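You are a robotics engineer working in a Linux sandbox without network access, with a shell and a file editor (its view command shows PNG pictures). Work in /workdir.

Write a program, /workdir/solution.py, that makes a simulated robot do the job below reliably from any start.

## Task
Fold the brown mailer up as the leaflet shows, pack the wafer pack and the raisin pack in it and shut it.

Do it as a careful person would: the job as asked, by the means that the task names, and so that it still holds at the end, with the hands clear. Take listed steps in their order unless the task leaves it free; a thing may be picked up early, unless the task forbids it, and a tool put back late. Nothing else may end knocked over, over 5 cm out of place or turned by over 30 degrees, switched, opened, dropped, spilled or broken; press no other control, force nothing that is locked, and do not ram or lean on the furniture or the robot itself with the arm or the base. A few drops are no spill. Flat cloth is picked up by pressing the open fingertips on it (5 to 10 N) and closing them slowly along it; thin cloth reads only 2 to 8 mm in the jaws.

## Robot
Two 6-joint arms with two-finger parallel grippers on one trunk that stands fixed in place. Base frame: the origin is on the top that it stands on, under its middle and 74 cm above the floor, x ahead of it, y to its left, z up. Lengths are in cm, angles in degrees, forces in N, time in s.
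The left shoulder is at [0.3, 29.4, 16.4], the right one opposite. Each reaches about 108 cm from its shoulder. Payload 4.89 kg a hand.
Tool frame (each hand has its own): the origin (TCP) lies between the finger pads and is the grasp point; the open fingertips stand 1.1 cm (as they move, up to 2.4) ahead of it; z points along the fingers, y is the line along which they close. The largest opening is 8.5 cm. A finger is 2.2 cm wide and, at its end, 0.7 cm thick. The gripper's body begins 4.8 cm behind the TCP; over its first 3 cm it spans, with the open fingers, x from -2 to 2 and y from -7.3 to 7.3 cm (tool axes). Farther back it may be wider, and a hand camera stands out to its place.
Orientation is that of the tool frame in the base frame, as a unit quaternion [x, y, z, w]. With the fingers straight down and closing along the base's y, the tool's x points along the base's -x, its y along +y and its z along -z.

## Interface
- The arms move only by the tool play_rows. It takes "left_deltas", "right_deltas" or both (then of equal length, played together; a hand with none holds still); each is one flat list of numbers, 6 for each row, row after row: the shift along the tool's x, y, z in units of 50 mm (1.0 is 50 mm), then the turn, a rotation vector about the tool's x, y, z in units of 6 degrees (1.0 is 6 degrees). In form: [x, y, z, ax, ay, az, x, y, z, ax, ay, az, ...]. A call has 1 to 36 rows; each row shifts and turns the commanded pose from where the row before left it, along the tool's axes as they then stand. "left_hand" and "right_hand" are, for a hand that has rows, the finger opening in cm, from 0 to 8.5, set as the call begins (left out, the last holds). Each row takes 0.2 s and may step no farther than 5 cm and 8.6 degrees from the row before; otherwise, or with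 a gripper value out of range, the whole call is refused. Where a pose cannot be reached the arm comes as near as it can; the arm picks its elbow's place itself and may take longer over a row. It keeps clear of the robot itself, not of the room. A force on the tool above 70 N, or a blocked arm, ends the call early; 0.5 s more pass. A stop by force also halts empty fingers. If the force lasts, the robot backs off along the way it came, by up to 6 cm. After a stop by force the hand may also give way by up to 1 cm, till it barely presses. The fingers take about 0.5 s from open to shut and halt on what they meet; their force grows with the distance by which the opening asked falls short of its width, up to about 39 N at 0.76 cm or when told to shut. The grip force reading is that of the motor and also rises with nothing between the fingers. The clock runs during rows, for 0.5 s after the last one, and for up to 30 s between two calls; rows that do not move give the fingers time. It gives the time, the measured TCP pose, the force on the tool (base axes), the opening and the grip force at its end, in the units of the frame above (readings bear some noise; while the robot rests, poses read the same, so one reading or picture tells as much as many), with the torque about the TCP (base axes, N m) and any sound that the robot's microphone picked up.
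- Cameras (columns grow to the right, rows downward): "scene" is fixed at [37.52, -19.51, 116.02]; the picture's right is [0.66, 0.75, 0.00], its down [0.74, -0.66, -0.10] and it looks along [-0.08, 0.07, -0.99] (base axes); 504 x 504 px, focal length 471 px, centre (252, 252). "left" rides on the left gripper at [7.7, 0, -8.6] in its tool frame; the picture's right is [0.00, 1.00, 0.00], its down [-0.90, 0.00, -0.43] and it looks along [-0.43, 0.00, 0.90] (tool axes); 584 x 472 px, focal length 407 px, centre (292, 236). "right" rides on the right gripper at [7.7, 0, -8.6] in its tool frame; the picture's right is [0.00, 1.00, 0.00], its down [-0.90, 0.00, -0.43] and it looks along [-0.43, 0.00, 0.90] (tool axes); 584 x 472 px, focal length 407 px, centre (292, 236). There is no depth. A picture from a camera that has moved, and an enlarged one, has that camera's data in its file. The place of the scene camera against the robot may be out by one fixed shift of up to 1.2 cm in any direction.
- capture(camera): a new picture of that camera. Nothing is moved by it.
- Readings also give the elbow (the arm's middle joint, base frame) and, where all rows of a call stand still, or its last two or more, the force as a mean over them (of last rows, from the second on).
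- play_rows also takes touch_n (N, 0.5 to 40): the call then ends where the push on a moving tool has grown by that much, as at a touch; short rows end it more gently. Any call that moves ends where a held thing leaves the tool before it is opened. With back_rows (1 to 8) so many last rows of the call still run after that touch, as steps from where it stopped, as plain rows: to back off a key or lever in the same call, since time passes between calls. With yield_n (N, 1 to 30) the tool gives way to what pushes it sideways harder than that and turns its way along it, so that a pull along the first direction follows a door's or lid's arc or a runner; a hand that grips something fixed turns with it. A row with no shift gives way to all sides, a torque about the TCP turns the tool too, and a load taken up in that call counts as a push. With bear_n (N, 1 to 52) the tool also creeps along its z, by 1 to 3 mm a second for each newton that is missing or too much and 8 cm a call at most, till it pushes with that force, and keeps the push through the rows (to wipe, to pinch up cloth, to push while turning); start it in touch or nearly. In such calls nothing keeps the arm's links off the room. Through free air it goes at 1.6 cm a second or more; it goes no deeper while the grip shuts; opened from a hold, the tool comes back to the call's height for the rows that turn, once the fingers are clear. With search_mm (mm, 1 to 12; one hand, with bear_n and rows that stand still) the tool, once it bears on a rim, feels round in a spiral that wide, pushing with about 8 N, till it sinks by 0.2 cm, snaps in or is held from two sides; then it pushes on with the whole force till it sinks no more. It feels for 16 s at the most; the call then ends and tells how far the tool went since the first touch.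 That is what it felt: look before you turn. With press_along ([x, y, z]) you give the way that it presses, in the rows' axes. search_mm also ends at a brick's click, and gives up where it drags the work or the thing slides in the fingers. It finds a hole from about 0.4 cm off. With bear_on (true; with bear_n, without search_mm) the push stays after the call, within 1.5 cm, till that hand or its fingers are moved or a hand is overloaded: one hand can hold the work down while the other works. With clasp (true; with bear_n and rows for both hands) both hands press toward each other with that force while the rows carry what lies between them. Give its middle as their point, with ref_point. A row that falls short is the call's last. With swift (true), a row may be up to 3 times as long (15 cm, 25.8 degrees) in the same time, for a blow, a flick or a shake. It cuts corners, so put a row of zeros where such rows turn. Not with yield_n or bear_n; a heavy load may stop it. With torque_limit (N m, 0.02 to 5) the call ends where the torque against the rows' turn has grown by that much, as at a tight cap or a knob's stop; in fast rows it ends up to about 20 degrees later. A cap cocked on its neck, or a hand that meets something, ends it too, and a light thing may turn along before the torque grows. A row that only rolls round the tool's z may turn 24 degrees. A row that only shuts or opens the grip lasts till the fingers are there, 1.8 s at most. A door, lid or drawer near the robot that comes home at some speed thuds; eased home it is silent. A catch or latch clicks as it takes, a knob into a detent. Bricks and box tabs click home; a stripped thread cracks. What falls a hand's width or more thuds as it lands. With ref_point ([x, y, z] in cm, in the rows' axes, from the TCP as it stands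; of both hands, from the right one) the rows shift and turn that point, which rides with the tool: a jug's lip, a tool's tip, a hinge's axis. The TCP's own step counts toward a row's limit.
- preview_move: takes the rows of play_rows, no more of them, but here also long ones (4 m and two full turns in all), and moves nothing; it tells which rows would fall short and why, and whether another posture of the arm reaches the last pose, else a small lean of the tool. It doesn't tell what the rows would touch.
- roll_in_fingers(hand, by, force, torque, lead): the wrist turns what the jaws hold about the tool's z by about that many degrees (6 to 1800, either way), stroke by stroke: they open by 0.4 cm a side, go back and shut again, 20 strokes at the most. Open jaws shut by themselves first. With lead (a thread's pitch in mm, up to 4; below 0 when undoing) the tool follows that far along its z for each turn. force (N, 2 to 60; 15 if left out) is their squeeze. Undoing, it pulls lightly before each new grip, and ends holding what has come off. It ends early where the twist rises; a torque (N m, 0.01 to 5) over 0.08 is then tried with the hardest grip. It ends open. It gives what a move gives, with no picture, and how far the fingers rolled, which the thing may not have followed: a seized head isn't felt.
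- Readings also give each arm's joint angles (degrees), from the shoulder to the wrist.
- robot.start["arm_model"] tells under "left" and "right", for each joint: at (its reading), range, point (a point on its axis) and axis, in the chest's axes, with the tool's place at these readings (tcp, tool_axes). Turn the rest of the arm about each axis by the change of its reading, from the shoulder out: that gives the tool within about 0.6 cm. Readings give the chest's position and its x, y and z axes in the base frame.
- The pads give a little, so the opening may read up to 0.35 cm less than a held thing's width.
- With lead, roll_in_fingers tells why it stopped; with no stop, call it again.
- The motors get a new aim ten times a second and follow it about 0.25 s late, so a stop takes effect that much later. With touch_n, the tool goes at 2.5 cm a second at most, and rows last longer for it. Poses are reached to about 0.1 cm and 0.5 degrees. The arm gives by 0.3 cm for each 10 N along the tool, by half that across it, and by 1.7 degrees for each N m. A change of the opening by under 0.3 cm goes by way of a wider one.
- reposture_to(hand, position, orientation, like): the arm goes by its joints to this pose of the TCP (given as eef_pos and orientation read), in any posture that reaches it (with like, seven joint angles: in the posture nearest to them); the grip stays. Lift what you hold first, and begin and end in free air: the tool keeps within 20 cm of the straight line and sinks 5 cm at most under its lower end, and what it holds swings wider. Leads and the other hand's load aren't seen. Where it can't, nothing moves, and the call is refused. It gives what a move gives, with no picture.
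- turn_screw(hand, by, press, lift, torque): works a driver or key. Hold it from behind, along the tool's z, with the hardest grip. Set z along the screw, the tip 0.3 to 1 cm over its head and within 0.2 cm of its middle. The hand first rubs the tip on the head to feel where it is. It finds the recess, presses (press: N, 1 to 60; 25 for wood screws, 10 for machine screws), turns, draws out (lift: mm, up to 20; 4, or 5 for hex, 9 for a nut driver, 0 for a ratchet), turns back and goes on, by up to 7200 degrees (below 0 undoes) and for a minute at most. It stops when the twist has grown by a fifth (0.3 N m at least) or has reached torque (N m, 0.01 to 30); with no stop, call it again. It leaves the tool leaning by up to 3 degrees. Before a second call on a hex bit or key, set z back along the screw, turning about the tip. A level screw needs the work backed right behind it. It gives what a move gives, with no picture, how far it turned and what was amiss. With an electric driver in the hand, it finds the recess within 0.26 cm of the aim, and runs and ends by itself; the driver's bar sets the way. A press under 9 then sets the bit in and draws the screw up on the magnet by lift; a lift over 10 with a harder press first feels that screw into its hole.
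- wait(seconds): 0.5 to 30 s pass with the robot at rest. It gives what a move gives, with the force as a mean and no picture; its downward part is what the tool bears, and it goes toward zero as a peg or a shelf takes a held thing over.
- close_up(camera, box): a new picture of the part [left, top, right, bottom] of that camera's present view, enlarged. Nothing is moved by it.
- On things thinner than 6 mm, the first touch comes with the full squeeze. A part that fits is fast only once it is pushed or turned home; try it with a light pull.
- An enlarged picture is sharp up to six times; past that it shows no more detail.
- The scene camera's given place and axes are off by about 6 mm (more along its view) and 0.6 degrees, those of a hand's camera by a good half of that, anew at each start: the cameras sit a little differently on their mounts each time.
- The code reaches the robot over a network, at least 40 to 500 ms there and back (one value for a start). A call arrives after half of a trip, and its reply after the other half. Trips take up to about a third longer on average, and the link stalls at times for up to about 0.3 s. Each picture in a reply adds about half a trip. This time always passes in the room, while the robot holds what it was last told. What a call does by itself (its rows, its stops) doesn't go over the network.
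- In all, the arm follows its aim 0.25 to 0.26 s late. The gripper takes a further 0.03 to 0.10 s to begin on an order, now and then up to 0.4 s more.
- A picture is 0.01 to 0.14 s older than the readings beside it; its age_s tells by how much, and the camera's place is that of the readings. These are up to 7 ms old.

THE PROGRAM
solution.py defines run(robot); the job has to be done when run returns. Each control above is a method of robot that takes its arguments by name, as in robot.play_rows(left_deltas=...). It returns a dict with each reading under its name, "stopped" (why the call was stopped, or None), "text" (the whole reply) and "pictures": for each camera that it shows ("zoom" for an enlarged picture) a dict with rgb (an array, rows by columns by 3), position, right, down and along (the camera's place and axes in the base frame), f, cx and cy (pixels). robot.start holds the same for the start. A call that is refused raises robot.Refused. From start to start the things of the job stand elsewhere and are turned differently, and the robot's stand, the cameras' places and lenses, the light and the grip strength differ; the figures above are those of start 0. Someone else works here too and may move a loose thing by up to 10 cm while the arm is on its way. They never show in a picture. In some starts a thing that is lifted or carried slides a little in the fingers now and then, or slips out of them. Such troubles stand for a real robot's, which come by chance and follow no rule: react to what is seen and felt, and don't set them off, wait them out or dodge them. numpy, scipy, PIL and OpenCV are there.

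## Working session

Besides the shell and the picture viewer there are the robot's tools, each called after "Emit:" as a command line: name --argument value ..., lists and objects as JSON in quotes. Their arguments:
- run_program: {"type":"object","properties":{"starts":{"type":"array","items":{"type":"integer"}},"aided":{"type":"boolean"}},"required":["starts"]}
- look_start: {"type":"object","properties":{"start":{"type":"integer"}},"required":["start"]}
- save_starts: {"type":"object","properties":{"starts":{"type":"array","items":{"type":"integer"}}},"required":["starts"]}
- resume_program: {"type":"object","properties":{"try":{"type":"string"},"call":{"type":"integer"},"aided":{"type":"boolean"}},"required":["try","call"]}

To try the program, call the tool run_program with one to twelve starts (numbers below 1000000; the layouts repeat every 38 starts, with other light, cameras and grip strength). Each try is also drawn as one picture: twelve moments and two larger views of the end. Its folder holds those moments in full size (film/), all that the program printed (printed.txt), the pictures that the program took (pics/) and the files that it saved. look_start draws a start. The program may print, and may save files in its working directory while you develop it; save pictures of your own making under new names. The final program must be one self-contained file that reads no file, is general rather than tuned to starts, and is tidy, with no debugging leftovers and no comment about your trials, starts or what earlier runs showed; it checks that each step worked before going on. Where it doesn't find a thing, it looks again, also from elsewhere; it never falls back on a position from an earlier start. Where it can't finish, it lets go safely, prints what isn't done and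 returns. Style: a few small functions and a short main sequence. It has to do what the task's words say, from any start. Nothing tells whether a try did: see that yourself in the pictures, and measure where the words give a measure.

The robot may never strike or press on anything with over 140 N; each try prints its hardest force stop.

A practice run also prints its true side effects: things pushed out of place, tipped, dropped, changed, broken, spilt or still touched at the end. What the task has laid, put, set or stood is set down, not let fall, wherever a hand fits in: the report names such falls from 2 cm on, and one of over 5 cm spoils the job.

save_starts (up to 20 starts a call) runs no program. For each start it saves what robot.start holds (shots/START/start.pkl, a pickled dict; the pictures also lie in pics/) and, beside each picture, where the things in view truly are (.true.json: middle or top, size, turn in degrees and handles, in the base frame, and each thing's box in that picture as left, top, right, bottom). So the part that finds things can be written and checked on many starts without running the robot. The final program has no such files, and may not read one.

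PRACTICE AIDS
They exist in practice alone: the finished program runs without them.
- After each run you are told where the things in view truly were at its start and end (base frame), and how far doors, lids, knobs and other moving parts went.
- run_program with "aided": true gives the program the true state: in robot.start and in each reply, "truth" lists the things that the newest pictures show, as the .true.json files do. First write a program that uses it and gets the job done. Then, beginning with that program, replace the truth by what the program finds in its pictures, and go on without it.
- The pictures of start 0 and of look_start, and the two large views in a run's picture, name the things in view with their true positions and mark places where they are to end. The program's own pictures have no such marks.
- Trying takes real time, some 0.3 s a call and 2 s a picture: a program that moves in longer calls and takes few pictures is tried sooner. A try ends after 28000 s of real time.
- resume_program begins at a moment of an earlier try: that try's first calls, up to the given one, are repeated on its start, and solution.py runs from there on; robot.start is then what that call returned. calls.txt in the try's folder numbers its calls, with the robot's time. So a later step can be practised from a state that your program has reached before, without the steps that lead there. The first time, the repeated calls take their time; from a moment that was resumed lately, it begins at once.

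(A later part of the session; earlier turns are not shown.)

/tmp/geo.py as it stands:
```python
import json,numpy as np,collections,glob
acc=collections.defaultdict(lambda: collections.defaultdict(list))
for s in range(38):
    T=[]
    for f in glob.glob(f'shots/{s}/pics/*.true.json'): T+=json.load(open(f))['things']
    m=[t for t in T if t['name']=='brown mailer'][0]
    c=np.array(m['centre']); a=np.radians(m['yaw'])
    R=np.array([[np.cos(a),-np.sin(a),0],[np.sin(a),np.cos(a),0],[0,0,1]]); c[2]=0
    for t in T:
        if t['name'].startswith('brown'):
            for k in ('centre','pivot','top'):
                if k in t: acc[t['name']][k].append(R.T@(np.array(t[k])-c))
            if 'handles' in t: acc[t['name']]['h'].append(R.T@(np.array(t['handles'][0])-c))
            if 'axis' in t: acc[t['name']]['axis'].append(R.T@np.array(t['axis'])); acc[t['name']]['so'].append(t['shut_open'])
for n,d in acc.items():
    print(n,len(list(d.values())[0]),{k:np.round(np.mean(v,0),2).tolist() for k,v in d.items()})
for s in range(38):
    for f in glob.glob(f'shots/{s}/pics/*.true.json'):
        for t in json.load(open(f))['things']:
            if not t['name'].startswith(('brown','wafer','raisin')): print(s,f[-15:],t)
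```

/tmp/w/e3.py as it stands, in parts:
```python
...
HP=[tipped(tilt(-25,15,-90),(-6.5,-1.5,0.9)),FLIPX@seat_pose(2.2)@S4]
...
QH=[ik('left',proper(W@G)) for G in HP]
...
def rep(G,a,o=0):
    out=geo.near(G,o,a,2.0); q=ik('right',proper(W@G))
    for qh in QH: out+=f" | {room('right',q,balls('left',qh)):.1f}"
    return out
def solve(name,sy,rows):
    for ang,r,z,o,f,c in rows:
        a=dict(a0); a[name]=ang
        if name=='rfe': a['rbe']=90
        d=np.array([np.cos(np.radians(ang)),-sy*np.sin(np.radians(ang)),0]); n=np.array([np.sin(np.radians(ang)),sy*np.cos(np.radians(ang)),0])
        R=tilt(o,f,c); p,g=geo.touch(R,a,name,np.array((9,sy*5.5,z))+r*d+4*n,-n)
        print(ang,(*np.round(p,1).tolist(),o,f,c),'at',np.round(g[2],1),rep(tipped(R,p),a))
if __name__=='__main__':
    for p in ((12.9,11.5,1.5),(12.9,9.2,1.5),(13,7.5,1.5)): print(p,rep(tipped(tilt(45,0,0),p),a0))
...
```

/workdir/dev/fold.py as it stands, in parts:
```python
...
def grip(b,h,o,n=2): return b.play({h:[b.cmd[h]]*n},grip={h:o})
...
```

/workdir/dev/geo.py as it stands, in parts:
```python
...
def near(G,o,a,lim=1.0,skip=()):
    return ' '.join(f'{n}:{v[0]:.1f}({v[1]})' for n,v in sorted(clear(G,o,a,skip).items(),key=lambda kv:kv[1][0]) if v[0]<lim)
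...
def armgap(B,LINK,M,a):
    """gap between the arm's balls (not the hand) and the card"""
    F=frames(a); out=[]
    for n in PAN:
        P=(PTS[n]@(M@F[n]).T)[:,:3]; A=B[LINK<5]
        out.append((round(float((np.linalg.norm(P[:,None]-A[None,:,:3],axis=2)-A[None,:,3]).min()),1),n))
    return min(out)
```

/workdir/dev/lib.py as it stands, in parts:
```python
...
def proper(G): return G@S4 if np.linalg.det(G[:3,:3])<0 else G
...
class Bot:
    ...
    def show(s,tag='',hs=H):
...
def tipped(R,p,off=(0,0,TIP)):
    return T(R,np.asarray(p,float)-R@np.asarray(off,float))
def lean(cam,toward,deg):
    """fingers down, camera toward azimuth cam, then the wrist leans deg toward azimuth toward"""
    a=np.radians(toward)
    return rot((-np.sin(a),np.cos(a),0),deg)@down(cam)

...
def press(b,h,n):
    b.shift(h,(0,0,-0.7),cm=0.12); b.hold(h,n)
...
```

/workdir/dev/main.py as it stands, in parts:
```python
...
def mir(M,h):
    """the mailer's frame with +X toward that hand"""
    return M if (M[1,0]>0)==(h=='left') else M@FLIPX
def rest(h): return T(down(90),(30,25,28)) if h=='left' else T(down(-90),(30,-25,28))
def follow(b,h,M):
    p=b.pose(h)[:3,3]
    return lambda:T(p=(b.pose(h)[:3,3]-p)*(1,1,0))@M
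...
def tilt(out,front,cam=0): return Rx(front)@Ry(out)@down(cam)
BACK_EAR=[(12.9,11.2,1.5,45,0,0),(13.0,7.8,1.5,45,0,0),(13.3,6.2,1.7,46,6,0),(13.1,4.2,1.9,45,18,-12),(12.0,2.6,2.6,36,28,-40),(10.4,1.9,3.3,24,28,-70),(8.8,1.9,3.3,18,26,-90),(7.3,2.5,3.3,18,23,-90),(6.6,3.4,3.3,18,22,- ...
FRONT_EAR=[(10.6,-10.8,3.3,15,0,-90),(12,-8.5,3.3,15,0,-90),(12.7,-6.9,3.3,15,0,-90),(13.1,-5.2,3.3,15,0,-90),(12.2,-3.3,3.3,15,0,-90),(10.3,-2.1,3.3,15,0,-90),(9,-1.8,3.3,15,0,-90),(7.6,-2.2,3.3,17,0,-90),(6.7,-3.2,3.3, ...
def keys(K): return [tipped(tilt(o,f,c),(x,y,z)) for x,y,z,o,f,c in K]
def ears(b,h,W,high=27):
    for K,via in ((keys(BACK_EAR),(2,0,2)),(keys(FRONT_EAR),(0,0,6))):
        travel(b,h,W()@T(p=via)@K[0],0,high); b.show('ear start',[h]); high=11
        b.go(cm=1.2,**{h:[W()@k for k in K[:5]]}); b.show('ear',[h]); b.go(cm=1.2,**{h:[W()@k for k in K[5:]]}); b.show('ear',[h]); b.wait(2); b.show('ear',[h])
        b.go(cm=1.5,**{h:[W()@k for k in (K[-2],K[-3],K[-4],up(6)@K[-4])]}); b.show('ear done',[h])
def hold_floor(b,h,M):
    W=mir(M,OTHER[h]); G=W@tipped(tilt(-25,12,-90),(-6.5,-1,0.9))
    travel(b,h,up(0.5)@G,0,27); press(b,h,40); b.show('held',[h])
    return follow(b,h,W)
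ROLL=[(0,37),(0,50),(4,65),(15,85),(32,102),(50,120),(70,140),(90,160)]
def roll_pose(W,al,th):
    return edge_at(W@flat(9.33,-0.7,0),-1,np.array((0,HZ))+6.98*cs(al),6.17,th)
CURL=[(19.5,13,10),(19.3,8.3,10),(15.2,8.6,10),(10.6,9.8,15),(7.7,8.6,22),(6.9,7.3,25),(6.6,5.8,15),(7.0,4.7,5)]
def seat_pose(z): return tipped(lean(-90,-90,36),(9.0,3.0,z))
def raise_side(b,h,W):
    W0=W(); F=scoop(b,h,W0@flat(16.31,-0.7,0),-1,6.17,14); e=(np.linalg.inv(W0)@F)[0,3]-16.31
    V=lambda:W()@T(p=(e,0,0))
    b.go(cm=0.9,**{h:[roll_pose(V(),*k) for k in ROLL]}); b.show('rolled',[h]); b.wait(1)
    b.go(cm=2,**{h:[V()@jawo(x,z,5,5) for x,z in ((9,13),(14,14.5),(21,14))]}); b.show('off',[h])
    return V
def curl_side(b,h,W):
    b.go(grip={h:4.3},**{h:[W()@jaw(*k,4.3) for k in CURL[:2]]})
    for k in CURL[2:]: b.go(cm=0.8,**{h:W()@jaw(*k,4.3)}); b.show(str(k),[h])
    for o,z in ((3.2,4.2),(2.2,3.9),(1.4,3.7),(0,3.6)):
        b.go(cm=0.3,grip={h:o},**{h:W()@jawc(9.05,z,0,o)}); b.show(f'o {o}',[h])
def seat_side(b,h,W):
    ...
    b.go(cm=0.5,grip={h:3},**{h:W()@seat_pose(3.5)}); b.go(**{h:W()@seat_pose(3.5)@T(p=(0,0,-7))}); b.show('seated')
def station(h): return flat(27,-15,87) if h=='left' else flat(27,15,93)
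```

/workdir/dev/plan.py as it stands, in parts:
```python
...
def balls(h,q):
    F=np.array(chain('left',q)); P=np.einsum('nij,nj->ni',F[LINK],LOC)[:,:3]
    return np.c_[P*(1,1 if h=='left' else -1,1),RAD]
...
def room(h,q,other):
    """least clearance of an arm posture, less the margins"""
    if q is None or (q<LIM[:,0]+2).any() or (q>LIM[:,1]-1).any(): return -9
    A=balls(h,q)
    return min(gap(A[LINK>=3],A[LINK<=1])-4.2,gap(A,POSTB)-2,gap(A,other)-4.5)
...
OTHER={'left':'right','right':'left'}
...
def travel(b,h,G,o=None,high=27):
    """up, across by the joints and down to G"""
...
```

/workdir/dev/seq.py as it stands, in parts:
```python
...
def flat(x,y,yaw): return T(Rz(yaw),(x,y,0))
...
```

```bash
cd /workdir; python - <<'E'
s=open('dev/main.py').read()
s=s.replace("BACK_EAR=[(12.9,11.2,1.5,45,0,0),(13.0,7.8,1.5,45,0,0),(13.3,6.2,1.7,46,6,0),","BACK_EAR=[(14.7,11,1.8,38,10,0),(12.9,11,1.5,43,9,0),(13.0,7.8,1.5,45,6,0),(13.3,6.2,1.7,46,8,0),")
s=s.replace("((keys(BACK_EAR),(2,0,2)),(keys(FRONT_EAR),(0,0,6)))","((keys(BACK_EAR),(0,0,0)),(keys(FRONT_EAR),(0,0,0)))")
s=s.replace("flat(27,-15,87) if h=='left' else flat(27,15,93)","flat(27,-16,89) if h=='left' else flat(27,16,91)")
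open('dev/main.py','w').write(s)
E
cat > /tmp/w/e5.py <<'E'
import sys; sys.path.insert(0,'/tmp/w')
exec(open('/tmp/w/e3.py').read().split("if __name__")[0])
for M in (flat(27,16,84),flat(27.5,16,84),flat(27,16,91),flat(27,17,90),flat(27.5,16,90)):
    W=mir(M,'right'); QH=[ik('left',proper(W@G)) for G in HP]; print(np.round(QH[1]))
    K=keys(BACK_EAR)
    for G in [up(z)@K[0] for z in (22,15,10,5)]+K[:4]: print('  ',rep(G,a0))
E
python /tmp/w/e5.py
```

```text
holder [ -8.  -6. 148. 121.  69. 165.] (5.1, 'tf') base:0.0(pad+) table:0.3(pad+) fw:0.3(knuckle-) lfe:0.4(link-) low:1.2(back+) 6.574185107357603
holder [   8.    3.  135.  102.   89. -178.] (9.3, 'tf') base:1.2(pad+) low:1.2(pad+) lfe:1.3(cam) table:1.6(pad+) lbe:1.6(pad-) bw:1.6(pad+) -9
[   8.    3.  135.  102.   89. -178.]
    | 5.0 | 5.0
   rlw:1.8(back+) | 5.0 | 5.0
   rlw:1.8(knuckle+) | 5.0 | 5.0
   rlw:1.9(knuckle+) | 2.8 | 2.8
   table:1.0(pad+) rbe:1.3(back+) | 2.0 | 2.0
   table:0.6(pad+) rbe:0.8(back+) rlw:1.4(link+) | 1.7 | 1.7
   rbe:-0.5(pad-) table:0.7(pad+) row:1.0(back+) rlw:1.2(knuckle+) rwt:1.7(back+) | 2.8 | 2.8
   row:0.5(pad+) rbe:0.6(back-) table:0.8(pad+) rlw:1.3(knuckle-) rwt:1.3(back+) riw:1.8(back+) | 2.7 | 2.7
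[   8.    4.  134.  102.   89. -178.]
    | 5.5 | 5.5
   rlw:1.8(back+) | 5.5 | 5.5
   rlw:1.8(knuckle+) | 5.4 | 5.4
   rlw:1.9(knuckle+) | 3.3 | 3.3
   table:1.0(pad+) rbe:1.3(back+) | 2.5 | 2.5
   table:0.6(pad+) rbe:0.8(back+) rlw:1.4(link+) | 2.2 | 2.2
   rbe:-0.5(pad-) table:0.7(pad+) row:1.0(back+) rlw:1.2(knuckle+) rwt:1.7(back+) | 3.0 | 3.0
   row:0.5(pad+) rbe:0.6(back-) table:0.8(pad+) rlw:1.3(knuckle-) rwt:1.3(back+) riw:1.8(back+) | 2.9 | 2.9
[   6.    1.  137.  103.   86. -175.]
    | 7.8 | 7.8
   rlw:1.8(back+) | 7.8 | 7.8
   rlw:1.8(knuckle+) | 5.9 | 5.9
   rlw:1.9(knuckle+) | 3.7 | 3.7
   table:1.0(pad+) rbe:1.3(back+) | 2.5 | 2.5
   table:0.6(pad+) rbe:0.8(back+) rlw:1.4(link+) | 2.4 | 2.4
   rbe:-0.5(pad-) table:0.7(pad+) row:1.0(back+) rlw:1.2(knuckle+) rwt:1.7(back+) | 2.9 | 2.9
   row:0.5(pad+) rbe:0.6(back-) table:0.8(pad+) rlw:1.3(knuckle-) rwt:1.3(back+) riw:1.8(back+) | 3.4 | 3.4
[   4.    1.  138.  103.   87. -176.]
    | 7.1 | 7.1
   rlw:1.8(back+) | 7.1 | 7.1
   rlw:1.8(knuckle+) | 6.4 | 6.4
   rlw:1.9(knuckle+) | 4.4 | 4.4
   table:1.0(pad+) rbe:1.3(back+) | 3.3 | 3.3
   table:0.6(pad+) rbe:0.8(back+) rlw:1.4(link+) | 3.4 | 3.4
   rbe:-0.5(pad-) table:0.7(pad+) row:1.0(back+) rlw:1.2(knuckle+) rwt:1.7(back+) | 3.8 | 3.8
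   row:0.5(pad+) rbe:0.6(back-) table:0.8(pad+) rlw:1.3(knuckle-) rwt:1.3(back+) riw:1.8(back+) | 4.2 | 4.2
[   6.    2.  136.  103.   87. -175.]
    | 7.9 | 7.9
   rlw:1.8(back+) | 7.9 | 7.9
   rlw:1.8(knuckle+) | 6.0 | 6.0
   rlw:1.9(knuckle+) | 3.8 | 3.8
   table:1.0(pad+) rbe:1.3(back+) | 2.6 | 2.6
   table:0.6(pad+) rbe:0.8(back+) rlw:1.4(link+) | 2.6 | 2.6
   rbe:-0.5(pad-) table:0.7(pad+) row:1.0(back+) rlw:1.2(knuckle+) rwt:1.7(back+) | 3.1 | 3.1
   row:0.5(pad+) rbe:0.6(back-) table:0.8(pad+) rlw:1.3(knuckle-) rwt:1.3(back+) riw:1.8(back+) | 3.5 | 3.5
```

```bash
cd /workdir; cat > solution.py <<'E'
import sys; sys.path.insert(0,'/workdir/dev')
from main import *
def run(robot):
    b=Bot(robot); b.show('start'); A,B='left','right'
    travel(b,B,rest(B))
    W=hold_floor(b,A,flat(27.5,16.1,84))
    ears(b,B,W); W=raise_side(b,B,W); curl_side(b,B,W); seat_side(b,B,W)
E
```

```text
(no output)
```

Emit:
resume_program --try "runs/062_start5" --call 74 --aided true

```text
start 5: the program ran to its end; ended at 260 s after 55 calls; force stops 0; side effects: mailer is still touched; picture: runs/067_start5/film.png
truly, at the start (base frame, cm): brown mailer middle [29.7, -0.6, 0.2], turned 94.0 degrees; wafer pack middle [29.3, -33.9, 0.9], turned 156.0 degrees; brown mailer inside top [29.3, -0.7, 0.3], turned 94.0 degrees; raisin pack middle [23.6, 42.6, 0.9], turned -154.0 degrees; brown mailer right front ear middle [37.5, 11.4, 0.2], turned to -0.0 degrees (shut 90.0, open 0.0); brown mailer right inner wall middle [28.3, 18.7, 0.2], turned to 0.0 degrees (shut 90.0, open 0.0); brown mailer right wall top middle [28.6, 15.3, 0.2], turned to 0.0 degrees (shut 90.0, open 0.0); brown mailer left front ear middle [39.1, -11.5, 0.2], turned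 to -0.0 degrees (shut 90.0, open 0.0); brown mailer right outer wall middle [28.8, 11.8, 0.2], turned to -0.0 degrees (shut 90.0, open 0.0); brown mailer front wall middle [38.4, 0.0, 0.2], turned to 0.0 degrees (shut 90.0, open 0.0); brown mailer left inner wall middle [31.0, -20.0, 0.2], turned to 0.0 degrees (shut 90.0, open 0.0); brown mailer left wall top middle [30.8, -16.6, 0.2], turned to 0.0 degrees (shut 90.0, open 0.0); brown mailer left outer wall middle [30.6, -13.1, 0.2], turned to -0.0 degrees (shut 90.0, open 0.0); brown mailer right back ear middle [20.2, 10.2, 0.2], turned to 0.0 degrees (shut 90.0, open 0.0)
truly, at the end (base frame, cm): brown mailer middle [27.4, 15.9, 0.2], turned 81.0 degrees; wafer pack middle [29.3, -33.9, 0.9], turned 156.0 degrees; brown mailer inside top [27.0, 16.0, 0.3], turned 81.0 degrees; brown mailer right outer wall middle [29.3, 28.3, 0.2], turned to 0.2 degrees (shut 90.0, open 0.0); brown mailer left wall top middle [26.1, 7.0, 6.5], turned to 83.4 degrees (shut 90.0, open 0.0); brown mailer right front ear middle [36.4, 25.8, 3.0], turned to -33.9 degrees (shut 90.0, open 0.0); brown mailer left front ear middle [29.6, 6.5, 3.4], turned to 89.4 degrees (shut 90.0, open 0.0); brown mailer left inner wall middle [26.1, 7.4, 3.4], turned to 95.9 degrees (shut 90.0, open 0.0); brown mailer left outer wall middle [26.0, 6.7, 3.3], turned to 89.5 degrees (shut 90.0, open 0.0); brown mailer right back ear middle [21.9, 28.0, 3.0], turned to -31.5 degrees (shut 90.0, open 0.0); brown mailer front wall middle [33.4, 15.0, 3.3], turned to 83.4 degrees (shut 90.0, open 0.0); brown mailer left back ear middle [22.6, 7.5, 3.4], turned to 89.4 degrees (shut 90.0, open 0.0); brown mailer back wall middle [21.5, 16.8, 3.3], turned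 to 83.4 degrees (shut 90.0, open 0.0); brown mailer right inner wall middle [30.3, 35.1, 0.2], turned to 0.0 degrees (shut 90.0, open 0.0); brown mailer left lid wing middle [17.2, 6.8, 11.4], turned to 0.2 degrees (shut 90.0, open 0.0); brown mailer right lid wing middle [20.4, 27.7, 11.4], turned to 0.3 degrees (shut 90.0, open 0.0)
truly, parts that move: brown mailer right front ear turns from 90 (shut) to 0 (open) degrees: -0 at the start, -33.9 to -0 on the way, -33.9 at the end; brown mailer right inner wall turns from 90 (shut) to 0 (open) degrees: 0 at the start, 0 to 0 on the way, 0 at the end; brown mailer right wall top turns from 90 (shut) to 0 (open) degrees: 0 at the start, 0 to 0 on the way, 0 at the end; brown mailer left front ear turns from 90 (shut) to 0 (open) degrees: -0 at the start, -34.4 to 160.2 on the way, 89.4 at the end; brown mailer right outer wall turns from 90 (shut) to 0 (open) degrees: -0 at the start, -0 to 0.2 on the way, 0.2 at the end; brown mailer front wall turns from 90 (shut) to 0 (open) degrees: 0 at the start, 0 to 93.7 on the way, 83.4 at the end; brown mailer left inner wall turns from 90 (shut) to 0 (open) degrees: 0 at the start, 0 to 131.9 on the way, 95.9 at the end; brown mailer left wall top turns from 90 (shut) to 0 (open) degrees: 0 at the start, -1.3 to 83.7 on the way, 83.4 at the end
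5.4 e0.0,0.1,-0.1 F-1,0,0 o0.0 | M27.2,16.3,81 fw=80 lfe=160
[16] ear r:29.9,8.6,5.4 e0.0,0.1,-0.1 F-0,0,-1 o0.0 | M27.3,16.3,81 
[17] ear done r:28.6,5.3,11.4 e0.0,0.2,-0.2 F-1,1,-1 o0.0 | M27.3,16.2,81 lfe=90
[21] landed 0.45 0.06 True r:26.2,-4.4,2.4 e0.1,0.0,0.0 F1,-0,1 o5.05 |  
[23] touch r:26.3,-4.2,2.4 e0.2,-0.0,0.0 F-1,-4,-0 o5.1 |  
[24] pressed -0.24 r:26.3,-4.1,2.3 e0.1,-0.4,-0.0 F-2,-16,2 o5.3 | M27.3,16.3,81 
edge 0.5
[25] arc r:26.8,-0.7,8.0 e0.3,-0.2,0.3 F3,-6,8 o5.17 |  liw=56 lwt=7
[26] again r:26.4,-3.7,2.8 e0.2,0.0,0.0 F-1,0,0 o5.05 |  liw=24 lwt=0
[27] rolled r:27.9,12.4,11.0 e-0.0,0.1,0.1 F-1,-0,2 o5.05 |  lbe=89 liw=58 low=87 lwt=11
[29] off r:26.5,-3.0,16.4 e0.1,-0.1,0.1 F1,-0,1 o5.05 |  lbe=82 liw=30 low=44 lwt=1
[31] (15.2, 8.6, 10) r:26.7,-2.0,10.3 e0.2,-0.0,-0.1 F-0,0,0 o4.38 |  liw=33 low=49
[32] (10.6, 9.8, 15) r:26.9,2.5,11.5 e-0.0,0.0,0.1 F-0,-1,0 o4.38 |  lbe=86 low=73 lwt=3
[33] (7.7, 8.6, 22) r:27.4,5.1,9.9 e0.1,-0.1,0.1 F0,0,1 o4.38 |  lbe=89 liw=45 low=88 lwt=7
[34] (6.9, 7.3, 25) r:27.5,5.8,8.6 e0.2,-0.1,0.2 F-0,-1,3 o4.38 |  liw=64 low=90 lwt=13
[35] (6.6, 5.8, 15) r:27.5,6.4,7.5 e0.1,-0.0,0.1 F0,-1,2 o4.38 |  liw=107
[36] (7.0, 4.7, 5) r:27.5,6.4,6.8 e0.1,0.1,0.1 F-2,4,2 o4.41 |  liw=130
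[37] o 3.2 r:27.6,6.8,6.9 e0.2,0.2,0.3 F1,5,7 o3.29 | M27.4,16.2,81 liw=132 lwt=19
[38] o 2.2 r:27.6,7.0,6.6 e0.1,0.4,0.3 F1,10,5 o2.31 |  liw=128 lwt=33
[39] o 1.4 r:27.5,7.0,6.3 e0.1,0.4,0.2 F2,11,3 o1.6 |  liw=125 lwt=47
[40] o 0 r:27.6,6.9,6.2 e0.2,0.4,0.2 F3,13,2 o0.95 | M27.4,16.1,81 liw=122 lwt=57
[43] leaned r:25.4,7.2,5.0 e0.3,0.4,-0.1 F7,11,0 o0.97 | M27.4,16.0,81 fw=82
   ! stopped in row 3 (right hand): the held thing left the tool; the commanded pose is now the measured one
[45] seat 2.4 r:25.4,7.2,5.0 e0.0,0.0,0.0 F-0,4,-1 o1.11 |  
[46] seat 2.0 r:25.3,7.0,4.3 e0.2,0.3,0.4 F4,13,7 o1.25 |  liw=120 lwt=60
[47] seat 1.6 r:25.3,7.0,3.9 e0.2,0.3,0.4 F2,13,7 o1.19 |  
[48] seat 1.2 r:25.3,7.0,3.6 e0.2,0.3,0.5 F1,13,10 o1.19 |  
[49] seat 0.8 r:25.4,7.0,3.5 e0.3,0.3,0.8 F-2,9,20 o1.15 |  liw=115 lwt=65
[50] seat 0.4 r:25.4,7.1,3.4 e0.3,0.4,1.1 F-1,10,29 o1.15 | M27.4,15.9,81 liw=111 lwt=69
[51] seat 0.0 r:25.4,7.0,3.3 e0.3,0.3,1.4 F-4,10,36 o1.13 |  liw=107 lwt=73
[52] pinch r:25.4,7.1,3.2 e0.3,0.4,1.3 F-2,11,34 o0.97 |  liw=102 lwt=78
   ! heard: click, click
[55] seated l:29.8,23.5,2.6 e0.2,-0.1,-0.0 F-3,-5,40 o0.0 r:29.2,6.1,11.1 e-0.0,-0.2,0.0 F-1,1,-1 o2.95 |  bw=83 fw=83 lbe=89 lfe=89 liw=96 low=90 lwt=83 lid=-19 tf=2
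```

```bash
cd /workdir; head -16 runs/067_start5/printed.txt
```

```text
[0] start l:36.4,13.2,16.8 e0.0,0.0,0.0 F0,-0,-0 o0.0 r:25.7,-0.7,1.6 e0.0,0.0,0.0 F-4,-4,38 o8.6 | M27.5,16.1,84 bw=88 fw=93 lbe=-32 lfe=-34 liw=2 lid=-18 tf=2
[7] held l:29.6,23.6,2.6 e0.0,0.0,0.0 F-10,-0,41 o0.0 | M27.5,16.0,84 
[8] ear start r:15.3,1.0,3.7 e0.1,-0.2,0.1 F-0,0,0 o0.0 |  
[9] ear r:22.4,1.6,3.6 e0.0,-0.2,0.1 F-0,-1,-0 o0.0 |  lbe=38
[10] ear r:24.4,9.0,5.4 e0.1,-0.1,-0.0 F2,-1,0 o0.0 | M27.6,16.0,84 bw=82 lbe=148
[11] ear r:24.4,9.0,5.4 e0.1,-0.1,-0.0 F1,-0,-1 o0.0 |  
[12] ear done r:25.5,4.7,11.3 e0.0,-0.2,0.1 F-1,-0,-0 o0.0 |  lbe=82
[13] ear start r:37.2,3.9,5.3 e0.1,0.0,-0.3 F-0,0,0 o0.0 |  
[14] ear r:29.7,2.9,5.5 e0.2,-0.1,-0.0 F5,-5,2 o0.0 | M27.3,16.2,81 lfe=41
[15] ear r:29.9,8.6,5.4 e0.0,0.1,-0.1 F-1,0,0 o0.0 | M27.2,16.3,81 fw=80 lfe=160
[16] ear r:29.9,8.6,5.4 e0.0,0.1,-0.1 F-0,0,-1 o0.0 | M27.3,16.3,81 
[17] ear done r:28.6,5.3,11.4 e0.0,0.2,-0.2 F-1,1,-1 o0.0 | M27.3,16.2,81 lfe=90
[21] landed 0.45 0.06 True r:26.2,-4.4,2.4 e0.1,0.0,0.0 F1,-0,1 o5.05 |  
[23] touch r:26.3,-4.2,2.4 e0.2,-0.0,0.0 F-1,-4,-0 o5.1 |  
[24] pressed -0.24 r:26.3,-4.1,2.3 e0.1,-0.4,-0.0 F-2,-16,2 o5.3 | M27.3,16.3,81 
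edge 0.5
```

```bash
cd /workdir; python - <<'E'
s=open('dev/main.py').read()
i=s.index('BACK_EAR='); j=s.index('def keys')
s=s[:i]+'''BACK_EAR=[(14.7,11,1.8,38,10,0),(12.9,11,1.5,43,9,0),(13.0,7.8,1.5,45,6,0),(13.3,6.2,1.7,46,8,0),(13.1,4.2,1.9,45,18,-12),(12.0,2.6,2.1,36,26,-40),(10.4,1.9,2.2,24,26,-70),(8.8,1.9,2.2,18,25,-90),(7.3,2.5,2.2,18,23,-90),(6.4,3.8,2.2,18,22,-90)]
FRONT_EAR=[(10.6,-10.8,3.3,5,3,0),(11.8,-9,3.3,5,3,0),(12.6,-7.1,3.3,5,3,0),(12.8,-5.4,3.3,5,3,0),(12.1,-3.5,3.3,5,3,0),(10.3,-2.3,3.3,5,3,0),(8.8,-1.9,3.3,7,2,0),(7.3,-2.2,3.3,10,0,0),(6.2,-3.1,3.3,10,-3,0)]
'''+s[j:]
s=s.replace("flat(9.33,-0.7,0)","flat(9.33,-0.2,0)").replace("flat(16.31,-0.7,0)","flat(16.31,-0.2,0)").replace("(70,140),(90,160)]","(70,140),(84,154)]")
s+='''
GRASP=tipped(lean(90,-90,30),(9.0,2.0,2.2))
def hold_side(b,h,W,S):
    travel(b,h,W@GRASP@T(p=(0,0,-7)),4,14); b.go(**{h:W@GRASP}); grip(b,h,0,3); b.show('side pinched',[h])
    travel(b,OTHER[h],rest(OTHER[h]))
    b.go(cm=2,deg=4,**{h:mir(S,h)@GRASP}); press(b,h,25); b.show('at S',[h])
    return follow(b,h,mir(S,OTHER[h]))
def side(b,h,W):
    ears(b,h,W); W=raise_side(b,h,W); curl_side(b,h,W); seat_side(b,h,W); return W()
'''
open('dev/main.py','w').write(s)
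E
cat > /tmp/w/e6.py <<'E'
import sys; sys.path.insert(0,'/tmp/w')
exec(open('/tmp/w/e3.py').read().split("if __name__")[0])
HP[1]=FLIPX@GRASP@S4; W=mir(station('right'),'right'); QH=[ik('left',proper(W@G)) for G in HP]; print(np.round(QH[1]),geo.near(GRASP,0.9,dict(a0,row=90,rwt=90,riw=90,rfe=90,rbe=90),2),geo.armgap(balls('left',QH[1]),LINK,W,a0))
for G in keys(BACK_EAR)[4:]: print(rep(G,dict(a0,rbe=0)))
for G in keys(FRONT_EAR): print(rep(G,dict(a0,rbe=90,rfe=0)))
for k in ROLL[-2:]: print(k,rep(roll_pose(np.eye(4),*k),dict(a0,rbe=90,rfe=90,row=k[0],riw=k[1]-k[0]),5))
print(rep(seat_pose(2.2),a0))
print(np.round(ik('right',proper(W@GRASP))),room('right',ik('right',proper(W@GRASP)),balls('left',QH[0])))
E
python /tmp/w/e6.py
cat > solution.py <<'E'
import sys; sys.path.insert(0,'/workdir/dev')
from main import *
def run(robot):
    b=Bot(robot); b.show('start'); A,B='left','right'
    travel(b,B,rest(B))
    W=side(b,B,hold_floor(b,A,flat(27.5,16.1,84)))
    W=side(b,A,hold_side(b,B,W,station(A)))
E
```

```text
holder [ -8.  -6. 148. 121.  69. 165.] (5.1, 'tf') base:0.0(pad+) table:0.3(pad+) fw:0.3(knuckle-) lfe:0.4(link-) low:1.2(back+) 6.574185107357603
holder [   8.    3.  135.  102.   89. -178.] (9.3, 'tf') base:1.2(pad+) low:1.2(pad+) lfe:1.3(cam) table:1.6(pad+) lbe:1.6(pad-) bw:1.6(pad+) -9
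[  6.  -2. 139. 107.  87.   6.] riw:-0.1(pad-) row:-0.0(pad+) rbe:0.3(pad+) rfe:0.3(pad+) rwt:0.5(knuckle-) base:1.3(pad-) table:1.6(pad+) (7.8, 'llw')
rbe:0.1(back-) row:0.7(pad+) table:1.0(pad+) rlw:1.1(knuckle-) rwt:1.7(back+) | 6.5 | 6.5
row:1.0(pad-) table:1.3(pad-) rlw:1.4(knuckle-) rbe:1.5(back-) | 11.8 | 10.5
row:1.1(pad-) fw:1.4(link+) rfe:1.4(link+) table:1.5(pad-) base:1.6(pad+) | 7.6 | 6.1
row:1.2(pad-) base:1.2(pad-) table:1.5(pad-) | 4.9 | 3.3
base:1.2(pad-) table:1.6(pad-) row:1.7(back-) bw:1.9(pad-) rfe:2.0(cam) | 3.6 | 1.8
bw:0.6(pad-) rbe:0.9(knuckle-) lid:1.1(knuckle-) rlw:1.2(knuckle-) base:1.3(pad-) rfe:1.5(cam) table:1.6(pad-) | 3.2 | 1.2
 | 9.1 | 8.0
rfe:1.4(knuckle-) fw:1.7(knuckle-) | 9.6 | 8.8
rfe:0.0(back-) | 9.8 | 8.9
rfe:-0.3(pad+) | 9.7 | 8.7
rfe:0.4(back+) fw:1.6(knuckle+) | 8.9 | 7.7
fw:0.7(knuckle+) rfe:0.8(knuckle+) rbe:1.3(back-) | 7.2 | 5.9
fw:0.8(knuckle+) rfe:0.9(knuckle+) rbe:0.9(back-) | 6.3 | 4.8
fw:0.6(knuckle+) rfe:0.7(knuckle+) rbe:1.2(back-) | 5.4 | 3.9
fw:0.5(knuckle+) rfe:0.6(knuckle+) | 4.3 | 2.8
(70, 140) riw:-0.0(pad-) | 3.8 | 2.6
(84, 154) riw:-0.0(pad-) | 2.1 | 0.4
base:1.2(pad+) row:1.2(pad-) rfe:1.3(cam) table:1.6(pad+) rbe:1.6(pad+) bw:1.6(pad+) | 2.3 | 0.5
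[ 43.  26. 105. 108.  70.  38.] 2.210018219122243
```

Emit:
resume_program --try "runs/062_start5" --call 74 --aided true

```text
start 5: the program ran to its end; ended at 219 s after 28 calls; force stops 1, the hardest at 70 N; side effects: mailer is still touched; picture: runs/068_start5/film.png
truly, at the start (base frame, cm): brown mailer middle [29.7, -0.6, 0.2], turned 94.0 degrees; wafer pack middle [29.3, -33.9, 0.9], turned 156.0 degrees; brown mailer inside top [29.3, -0.7, 0.3], turned 94.0 degrees; raisin pack middle [23.6, 42.6, 0.9], turned -154.0 degrees; brown mailer right front ear middle [37.5, 11.4, 0.2], turned to -0.0 degrees (shut 90.0, open 0.0); brown mailer right inner wall middle [28.3, 18.7, 0.2], turned to 0.0 degrees (shut 90.0, open 0.0); brown mailer right wall top middle [28.6, 15.3, 0.2], turned to 0.0 degrees (shut 90.0, open 0.0); brown mailer left front ear middle [39.1, -11.5, 0.2], turned to -0.0 degrees (shut 90.0, open 0.0); brown mailer right outer wall middle [28.8, 11.8, 0.2], turned to -0.0 degrees (shut 90.0, open 0.0); brown mailer front wall middle [38.4, 0.0, 0.2], turned to 0.0 degrees (shut 90.0, open 0.0); brown mailer left inner wall middle [31.0, -20.0, 0.2], turned to 0.0 degrees (shut 90.0, open 0.0); brown mailer left wall top middle [30.8, -16.6, 0.2], turned to 0.0 degrees (shut 90.0, open 0.0); brown mailer left outer wall middle [30.6, -13.1, 0.2], turned to -0.0 degrees (shut 90.0, open 0.0); brown mailer right back ear middle [20.2, 10.2, 0.2], turned to 0.0 degrees (shut 90.0, open 0.0)
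truly, at the end (base frame, cm): brown mailer middle [26.1, 17.3, 0.2], turned 69.0 degrees; wafer pack middle [29.3, -33.9, 0.9], turned 156.0 degrees; brown mailer inside top [25.7, 17.5, 0.3], turned 69.0 degrees; brown mailer right outer wall middle [30.5, 29.0, 0.2], turned to 0.2 degrees (shut 90.0, open 0.0); brown mailer right front ear middle [36.6, 25.1, 3.2], turned to -34.7 degrees (shut 90.0, open 0.0); brown mailer left front ear middle [27.2, 4.6, 3.2], turned to 2.7 degrees (shut 90.0, open 0.0); brown mailer front wall middle [31.4, 15.3, 3.3], turned to 89.8 degrees (shut 90.0, open 0.0); brown mailer right wall top middle [31.8, 32.3, 0.2], turned to 0.1 degrees (shut 90.0, open 0.0); brown mailer right back ear middle [23.4, 30.2, 3.1], turned to -31.8 degrees (shut 90.0, open 0.0); brown mailer left wall top middle [20.4, 2.4, 0.2], turned to 0.3 degrees (shut 90.0, open 0.0); brown mailer back wall middle [20.7, 19.4, 3.3], turned to 88.5 degrees (shut 90.0, open 0.0); brown mailer left outer wall middle [21.7, 5.6, 0.2], turned to 0.0 degrees (shut 90.0, open 0.0); brown mailer left inner wall middle [19.2, -0.8, 0.2], turned to 0.4 degrees (shut 90.0, open 0.0); brown mailer right inner wall middle [33.0, 35.5, 0.2], turned to 0.1 degrees (shut 90.0, open 0.0); brown mailer left back ear middle [19.9, 10.0, 3.2], turned to 88.5 degrees (shut 90.0, open 0.0); brown mailer right lid wing middle [22.6, 29.9, 11.6], turned to 0.3 degrees (shut 90.0, open 0.0)
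truly, parts that move: brown mailer right front ear turns from 90 (shut) to 0 (open) degrees: -0 at the start, -34.7 to -0 on the way, -34.7 at the end; brown mailer right inner wall turns from 90 (shut) to 0 (open) degrees: 0 at the start, 0 to 0.1 on the way, 0.1 at the end; brown mailer right wall top turns from 90 (shut) to 0 (open) degrees: 0 at the start, 0 to 0.1 on the way, 0.1 at the end; brown mailer left front ear turns from 90 (shut) to 0 (open) degrees: -0 at the start, -34.4 to 13.1 on the way, 2.7 at the end; brown mailer right outer wall turns from 90 (shut) to 0 (open) degrees: -0 at the start, -0 to 0.2 on the way, 0.2 at the end; brown mailer front wall turns from 90 (shut) to 0 (open) degrees: 0 at the start, 0 to 109.5 on the way, 89.8 at the end; brown mailer left inner wall turns from 90 (shut) to 0 (open) degrees: 0 at the start, -0.2 to 1.5 on the way, 0.4 at the end; brown mailer left wall top turns from 90 (shut) to 0 (open) degrees: 0 at the start, -1.3 to 2.1 on the way, 0.3 at the end
[0] start l:36.4,13.2,16.8 e0.0,0.0,0.0 F0,-0,-0 o0.0 r:25.7,-0.7,1.6 e0.0,0.0,0.0 F-4,-4,38 o8.6 | M27.5,16.1,84 bw=88 fw=93 lbe=-32 lfe=-34 liw=2 lid=-18 tf=2
[7] held l:29.7,23.7,2.6 e0.0,0.0,0.0 F-6,2,40 o0.0 | M27.5,16.0,84 
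[8] ear start r:15.1,0.9,3.7 e-0.1,-0.3,0.0 F-0,0,-0 o0.0 |  
[9] ear r:22.2,1.5,3.5 e-0.1,-0.3,-0.0 F0,-0,0 o0.0 |  lbe=36
[10] ear r:23.9,9.2,4.2 e0.0,-0.1,-0.1 F2,-2,0 o0.0 |  bw=82 lbe=159
[11] ear r:23.9,9.2,4.2 e0.0,-0.1,-0.1 F0,-1,-1 o0.0 |  
[12] ear done r:25.4,4.6,10.1 e-0.1,-0.3,-0.1 F-0,-0,0 o0.0 |  lbe=89
[13] ear start r:37.3,4.2,5.6 e0.0,0.0,-0.0 F-0,0,0 o0.0 |  
[14] ear r:30.1,3.2,5.7 e0.3,-0.3,0.1 F5,-7,3 o0.0 | M27.2,16.3,81 tilt1 fw=110 lfe=13 low=-3 lwt=2
[15] ear r:29.9,9.4,5.6 e0.1,0.1,-0.0 F2,-2,1 o0.0 | M26.1,17.2,71 bw=84 fw=104 low=-1
[16] ear r:29.9,9.4,5.6 e0.1,0.0,-0.0 F1,-2,0 o0.0 | M26.1,17.1,71 
[17] ear done r:28.9,5.9,11.5 e0.0,0.2,-0.1 F0,0,-2 o0.0 | M26.0,17.1,70 fw=93 lfe=0
[21] landed 0.45 0.04 True r:25.7,-4.4,2.4 e0.1,-0.1,0.0 F-0,-0,0 o5.07 |  
[23] touch r:25.8,-2.8,2.4 e0.1,-0.1,0.0 F-1,-1,4 o5.1 |  
[24] pressed -1.65 r:25.9,-2.3,2.4 e0.1,-0.1,0.0 F-1,-2,5 o5.1 | M26.1,17.1,70 
[25] pressed -2.15 r:25.9,-2.1,2.4 e-0.0,-0.4,0.1 F-3,-12,5 o4.96 |  lfe=2
[26] pressed -2.40 r:25.8,-1.9,2.4 e-0.0,-0.5,0.1 F-6,-17,6 o4.92 |  
edge -1.57
[27] arc r:25.9,0.6,7.5 e-0.3,-1.1,-0.2 F-13,-39,7 o4.79 | M26.5,18.0,69 tilt12 bw=92 fw=96 lfe=8 liw=0 lwt=0
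   ! stopped in row 3 (left hand): the force on the tool passed its limit at 70 N (the readings are from after the stop); the commanded pose is now the measured one
[28] FAIL l:30.0,24.0,2.8 e0.3,0.3,0.1 F1,0,5 o0.0 r:26.2,0.4,8.5 e0.3,1.9,5.7 F-1,0,0 o5.03 | M26.1,17.3,69 bw=88 fw=90 lbe=88 lfe=3 lid=-19 tf=2
```

```bash
cd /workdir; d=$(ls -d runs/* | tail -1); head -n -22 $d/printed.txt | cut -c1-150
```

```text
(no output)
```

```bash
cd /workdir; cat > /tmp/w/e6.py <<'E'
import sys; sys.path.insert(0,'/tmp/w')
exec(open('/tmp/w/e3.py').read().split("if __name__")[0])
HP[1]=FLIPX@GRASP@S4; W=mir(station('right'),'right'); QH=[ik('left',proper(W@G)) for G in HP]
solve('rfe',-1,[(-33,3.5,1.3,5,24,-90),(0,3.8,1.3,10,20,-90),(30,4.0,1.3,16,14,-90),(60,3.9,1.5,20,6,-90),(90,3.5,2.4,20,0,-90),(115,3.3,3.0,18,-2,-90),(140,3.2,3.0,17,-4,-90),(162,3.0,3.0,17,-6,-90)])
E
python /tmp/w/e6.py
```

```text
holder [ -8.  -6. 148. 121.  69. 165.] (5.1, 'tf') base:0.0(pad+) table:0.3(pad+) fw:0.3(knuckle-) lfe:0.4(link-) low:1.2(back+) 6.574185107357603
holder [   8.    3.  135.  102.   89. -178.] (9.3, 'tf') base:1.2(pad+) low:1.2(pad+) lfe:1.3(cam) table:1.6(pad+) lbe:1.6(pad-) bw:1.6(pad+) -9
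-33 (11.0, -8.8, 1.3, 5, 24, -90) at [12.6 -7.9  2.3] rfe:0.0(back-) table:0.8(pad-) | 7.3 | 7.0
0 (12.8, -6.9, 1.3, 10, 20, -90) at [13.5 -5.6  1.6] rfe:0.0(pad-) table:0.8(pad-) row:1.2(pad-) fw:1.7(knuckle+) | 8.5 | 7.8
30 (13.2, -4.8, 1.3, 16, 14, -90) at [12.  -3.9  2.5] rfe:0.0(back+) row:0.5(pad-) table:0.8(pad-) rwt:1.4(back-) fw:1.7(link+) riw:1.9(back-) | 9.1 | 8.0
60 (12.3, -2.9, 1.5, 20, 6, -90) at [11.1 -1.9  2.7] rfe:0.0(back+) row:0.8(pad-) table:1.1(pad-) fw:1.5(link+) | 8.6 | 7.2
90 (10.2, -2.0, 2.4, 20, 0, -90) at [ 9.  -3.1  3.5] rfe:0.0(back+) rbe:1.2(back+) fw:1.5(knuckle+) row:1.8(pad-) | 6.7 | 5.1
115 (9.0, -1.9, 3.0, 18, -2, -90) at [ 7.9 -3.1  4.3] rfe:0.0(back+) rbe:1.1(pad+) fw:1.8(knuckle+) | 5.3 | 3.7
140 (7.5, -2.3, 3.0, 17, -4, -90) at [ 6.3 -3.3  4.3] rfe:0.0(back+) rbe:1.4(back-) fw:1.5(knuckle-) | 3.8 | 2.2
162 (6.6, -3.3, 3.0, 17, -6, -90) at [ 5.4 -4.4  4.3] rfe:0.0(back+) fw:0.5(knuckle-) | 2.7 | 1.2
```

```bash
cd /workdir; python - <<'E'
s=open('dev/main.py').read()
i=s.index('FRONT_EAR='); j=s.index('def keys')
s=s[:i]+'''FRONT_EAR=[(10.6,-10.6,1.3,5,24,-90),(11.0,-8.8,1.3,5,24,-90),(12.8,-6.9,1.3,10,20,-90),(13.3,-4.8,1.4,16,14,-90),(12.4,-2.8,1.6,20,6,-90),(10.2,-2.0,2.4,20,0,-90),(9,-1.9,3,18,-2,-90),(7.5,-2.3,3,17,-4,-90),(6.6,-3.3,3,17,-6,-90)]
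'''+s[j:]
open('dev/main.py','w').write(s)
s=open('dev/lib.py').read()
open('dev/lib.py','w').write(s)
E
true
```

```text
(no output)
```

Emit:
resume_program --try "runs/062_start5" --call 74 --aided true

```text
start 5: the program ran to its end; ended at 369 s after 106 calls; force stops 0; side effects: mailer left side is still touched; mailer left inner is still touched; picture: runs/069_start5/film.png
truly, at the start (base frame, cm): brown mailer middle [29.7, -0.6, 0.2], turned 94.0 degrees; wafer pack middle [29.3, -33.9, 0.9], turned 156.0 degrees; brown mailer inside top [29.3, -0.7, 0.3], turned 94.0 degrees; raisin pack middle [23.6, 42.6, 0.9], turned -154.0 degrees; brown mailer right front ear middle [37.5, 11.4, 0.2], turned to -0.0 degrees (shut 90.0, open 0.0); brown mailer right inner wall middle [28.3, 18.7, 0.2], turned to 0.0 degrees (shut 90.0, open 0.0); brown mailer right wall top middle [28.6, 15.3, 0.2], turned to 0.0 degrees (shut 90.0, open 0.0); brown mailer left front ear middle [39.1, -11.5, 0.2], turned to -0.0 degrees (shut 90.0, open 0.0); brown mailer right outer wall middle [28.8, 11.8, 0.2], turned to -0.0 degrees (shut 90.0, open 0.0); brown mailer front wall middle [38.4, 0.0, 0.2], turned to 0.0 degrees (shut 90.0, open 0.0); brown mailer left inner wall middle [31.0, -20.0, 0.2], turned to 0.0 degrees (shut 90.0, open 0.0); brown mailer left wall top middle [30.8, -16.6, 0.2], turned to 0.0 degrees (shut 90.0, open 0.0); brown mailer left outer wall middle [30.6, -13.1, 0.2], turned to -0.0 degrees (shut 90.0, open 0.0); brown mailer right back ear middle [20.2, 10.2, 0.2], turned to 0.0 degrees (shut 90.0, open 0.0)
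truly, at the end (base frame, cm): brown mailer middle [26.9, -16.1, 0.2], turned 89.0 degrees; wafer pack middle [29.3, -33.9, 0.9], turned 156.0 degrees; brown mailer inside top [26.5, -16.0, 0.3], turned 89.0 degrees; raisin pack middle [23.6, 42.6, 0.9], turned -154.0 degrees; brown mailer left inner wall middle [26.8, -24.7, 3.5], turned to 100.4 degrees (shut 90.0, open 0.0); brown mailer left outer wall middle [26.8, -25.4, 3.3], turned to 90.0 degrees (shut 90.0, open 0.0); brown mailer left wall top middle [26.8, -25.0, 6.5], turned to 80.0 degrees (shut 90.0, open 0.0); brown mailer left back ear middle [23.3, -25.0, 3.4], turned to 89.6 degrees (shut 90.0, open 0.0); brown mailer left front ear middle [30.3, -25.1, 3.4], turned to 89.6 degrees (shut 90.0, open 0.0); brown mailer right wall top middle [27.1, -7.0, 6.6], turned to 82.6 degrees (shut 90.0, open 0.0); brown mailer back wall middle [21.0, -16.0, 3.3], turned to 83.9 degrees (shut 90.0, open 0.0); brown mailer front wall middle [32.9, -16.1, 3.3], turned to 83.9 degrees (shut 90.0, open 0.0); brown mailer left lid wing middle [18.2, -26.5, 11.4], turned to 0.2 degrees (shut 90.0, open 0.0); brown mailer right lid wing middle [18.5, -5.4, 11.5], turned to 0.2 degrees (shut 90.0, open 0.0); brown mailer lid middle [18.3, -16.0, 11.4], turned to -18.6 degrees (shut 90.0, open 0.0); brown mailer tuck flap middle [15.0, -15.9, 19.0], turned to 2.0 degrees (shut 90.0, open 0.0)
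truly, parts that move: brown mailer right front ear turns from 90 (shut) to 0 (open) degrees: -0 at the start, -0 to -0 on the way, -0 at the end; brown mailer right inner wall turns from 90 (shut) to 0 (open) degrees: 0 at the start, 0 to 134.4 on the way, 96.6 at the end; brown mailer right wall top turns from 90 (shut) to 0 (open) degrees: 0 at the start, 0 to 82.6 on the way, 82.6 at the end; brown mailer left front ear turns from 90 (shut) to 0 (open) degrees: -0 at the start, -34.4 to 153.7 on the way, 89.6 at the end; brown mailer right outer wall turns from 90 (shut) to 0 (open) degrees: -0 at the start, -0 to -0 on the way, -0 at the end; brown mailer front wall turns from 90 (shut) to 0 (open) degrees: 0 at the start, 0 to 92.9 on the way, 83.9 at the end; brown mailer left inner wall turns from 90 (shut) to 0 (open) degrees: 0 at the start, 0 to 134.4 on the way, 100.4 at the end; brown mailer left wall top turns from 90 (shut) to 0 (open) degrees: 0 at the start, -1.3 to 80.9 on the way, 80 at the end
 e0.0,0.0,-0.1 F1,0,0 o0.0 |  
[66] ear done l:26.4,-4.5,10.0 e0.1,0.1,-0.1 F-1,0,-1 o0.0 |  
[67] ear start l:38.7,-5.6,3.3 e-0.1,-0.2,-0.2 F0,-0,0 o0.0 |  
[68] ear l:30.2,-2.9,3.8 e-0.1,-0.1,0.0 F1,1,-1 o0.0 |  
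[69] ear l:30.1,-8.9,5.2 e-0.1,-0.1,-0.1 F-1,1,0 o0.0 | M27.0,-16.1,89 
[70] ear l:30.1,-8.9,5.2 e-0.1,-0.1,-0.1 F-1,1,-0 o0.0 | M27.0,-16.1,88 
[71] ear done l:29.2,-5.2,10.5 e-0.1,-0.1,-0.1 F1,-1,-0 o0.0 | M27.0,-16.1,89 
[75] landed 0.45 0.08 True l:27.8,4.7,2.4 e0.2,0.1,0.0 F1,-1,-0 o5.06 |  
[77] touch l:27.8,3.9,2.4 e0.2,-0.0,-0.0 F0,3,1 o5.06 |  
[78] pressed -0.74 l:27.8,3.7,2.3 e0.2,0.3,-0.0 F-1,13,3 o5.26 | M27.0,-16.2,89 
[79] pressed -0.94 l:27.8,3.6,2.3 e0.2,0.4,-0.1 F1,16,4 o5.32 | M27.0,-16.3,89 
edge -0.19
[80] arc l:27.6,-0.0,7.9 e0.1,-0.0,0.1 F-2,6,9 o5.17 | M27.0,-16.4,89 riw=62
[81] again l:27.8,3.1,2.7 e0.2,-0.1,-0.1 F1,0,0 o5.01 | M26.9,-16.3,89 riw=27
[82] rolled l:27.3,-12.2,11.3 e0.0,-0.1,-0.0 F1,1,3 o5.07 |  riw=54
[84] off l:28.2,2.2,16.2 e0.2,-0.1,-0.1 F0,0,1 o5.04 | M26.9,-16.2,89 riw=29
[86] (15.2, 8.6, 10) l:28.1,1.3,10.3 e0.1,-0.0,-0.1 F0,-0,-0 o4.36 |  
[87] (10.6, 9.8, 15) l:28.1,-3.1,11.3 e0.2,-0.0,-0.1 F-1,1,0 o4.36 |  riw=34
[88] (7.7, 8.6, 22) l:28.1,-5.9,9.8 e0.2,-0.0,-0.1 F-1,1,1 o4.36 |  riw=47
[89] (6.9, 7.3, 25) l:28.1,-6.5,8.3 e0.2,0.1,-0.0 F-0,2,3 o4.36 |  riw=69
[90] (6.6, 5.8, 15) l:28.1,-7.1,7.3 e0.2,0.0,-0.0 F1,1,3 o4.36 |  riw=100
[91] (7.0, 4.7, 5) l:28.1,-7.1,6.7 e0.3,-0.1,-0.1 F1,-2,2 o4.4 |  riw=120
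[92] o 3.2 l:28.1,-7.4,6.5 e0.2,-0.1,-0.0 F1,-2,2 o3.23 | M26.9,-16.1,89 bw=84 riw=131
[93] o 2.2 l:28.0,-7.4,6.2 e0.1,-0.3,-0.0 F-0,-6,3 o2.31 | M26.9,-16.0,89 riw=134
[94] o 1.4 l:28.0,-7.4,6.2 e0.1,-0.3,0.1 F-1,-7,5 o1.7 |  riw=132
[95] o 0 l:28.1,-7.2,6.0 e0.2,-0.1,0.1 F-1,2,7 o1.24 |  riw=127
[98] leaned l:25.8,-7.0,5.0 e0.2,0.1,-0.1 F0,6,1 o0.89 |  riw=122
[100] seat 2.4 l:25.9,-7.1,4.4 e0.2,0.1,0.1 F0,6,7 o1.04 |  riw=120
[101] seat 2.0 l:25.8,-7.1,4.1 e0.2,0.1,0.1 F1,6,7 o1.04 |  
[102] seat 1.6 l:25.8,-7.1,3.7 e0.2,0.1,0.2 F-1,7,8 o0.99 |  
[103] seat 1.2 l:25.8,-7.1,3.5 e0.2,0.1,0.4 F-2,7,16 o0.99 |  riw=113
   ! heard: click, click | stopped in row 3 (left hand): the held thing left the tool; the commanded pose is now the measured one
[104] seat 0.8 l:25.9,-7.1,3.4 e0.0,0.0,0.0 F-1,1,1 o1.07 |  riw=97
[106] seated l:29.8,-7.2,11.2 e0.1,0.0,0.1 F0,1,-0 o2.98 r:26.3,-25.1,3.9 e0.1,-0.0,-0.3 F0,0,20 o0.93 | M26.9,-16.1,89 bw=84 fw=84 lbe=90 lfe=90 liw=100 low=90 lwt=80 lid=-19 riw=97 tf=2
```

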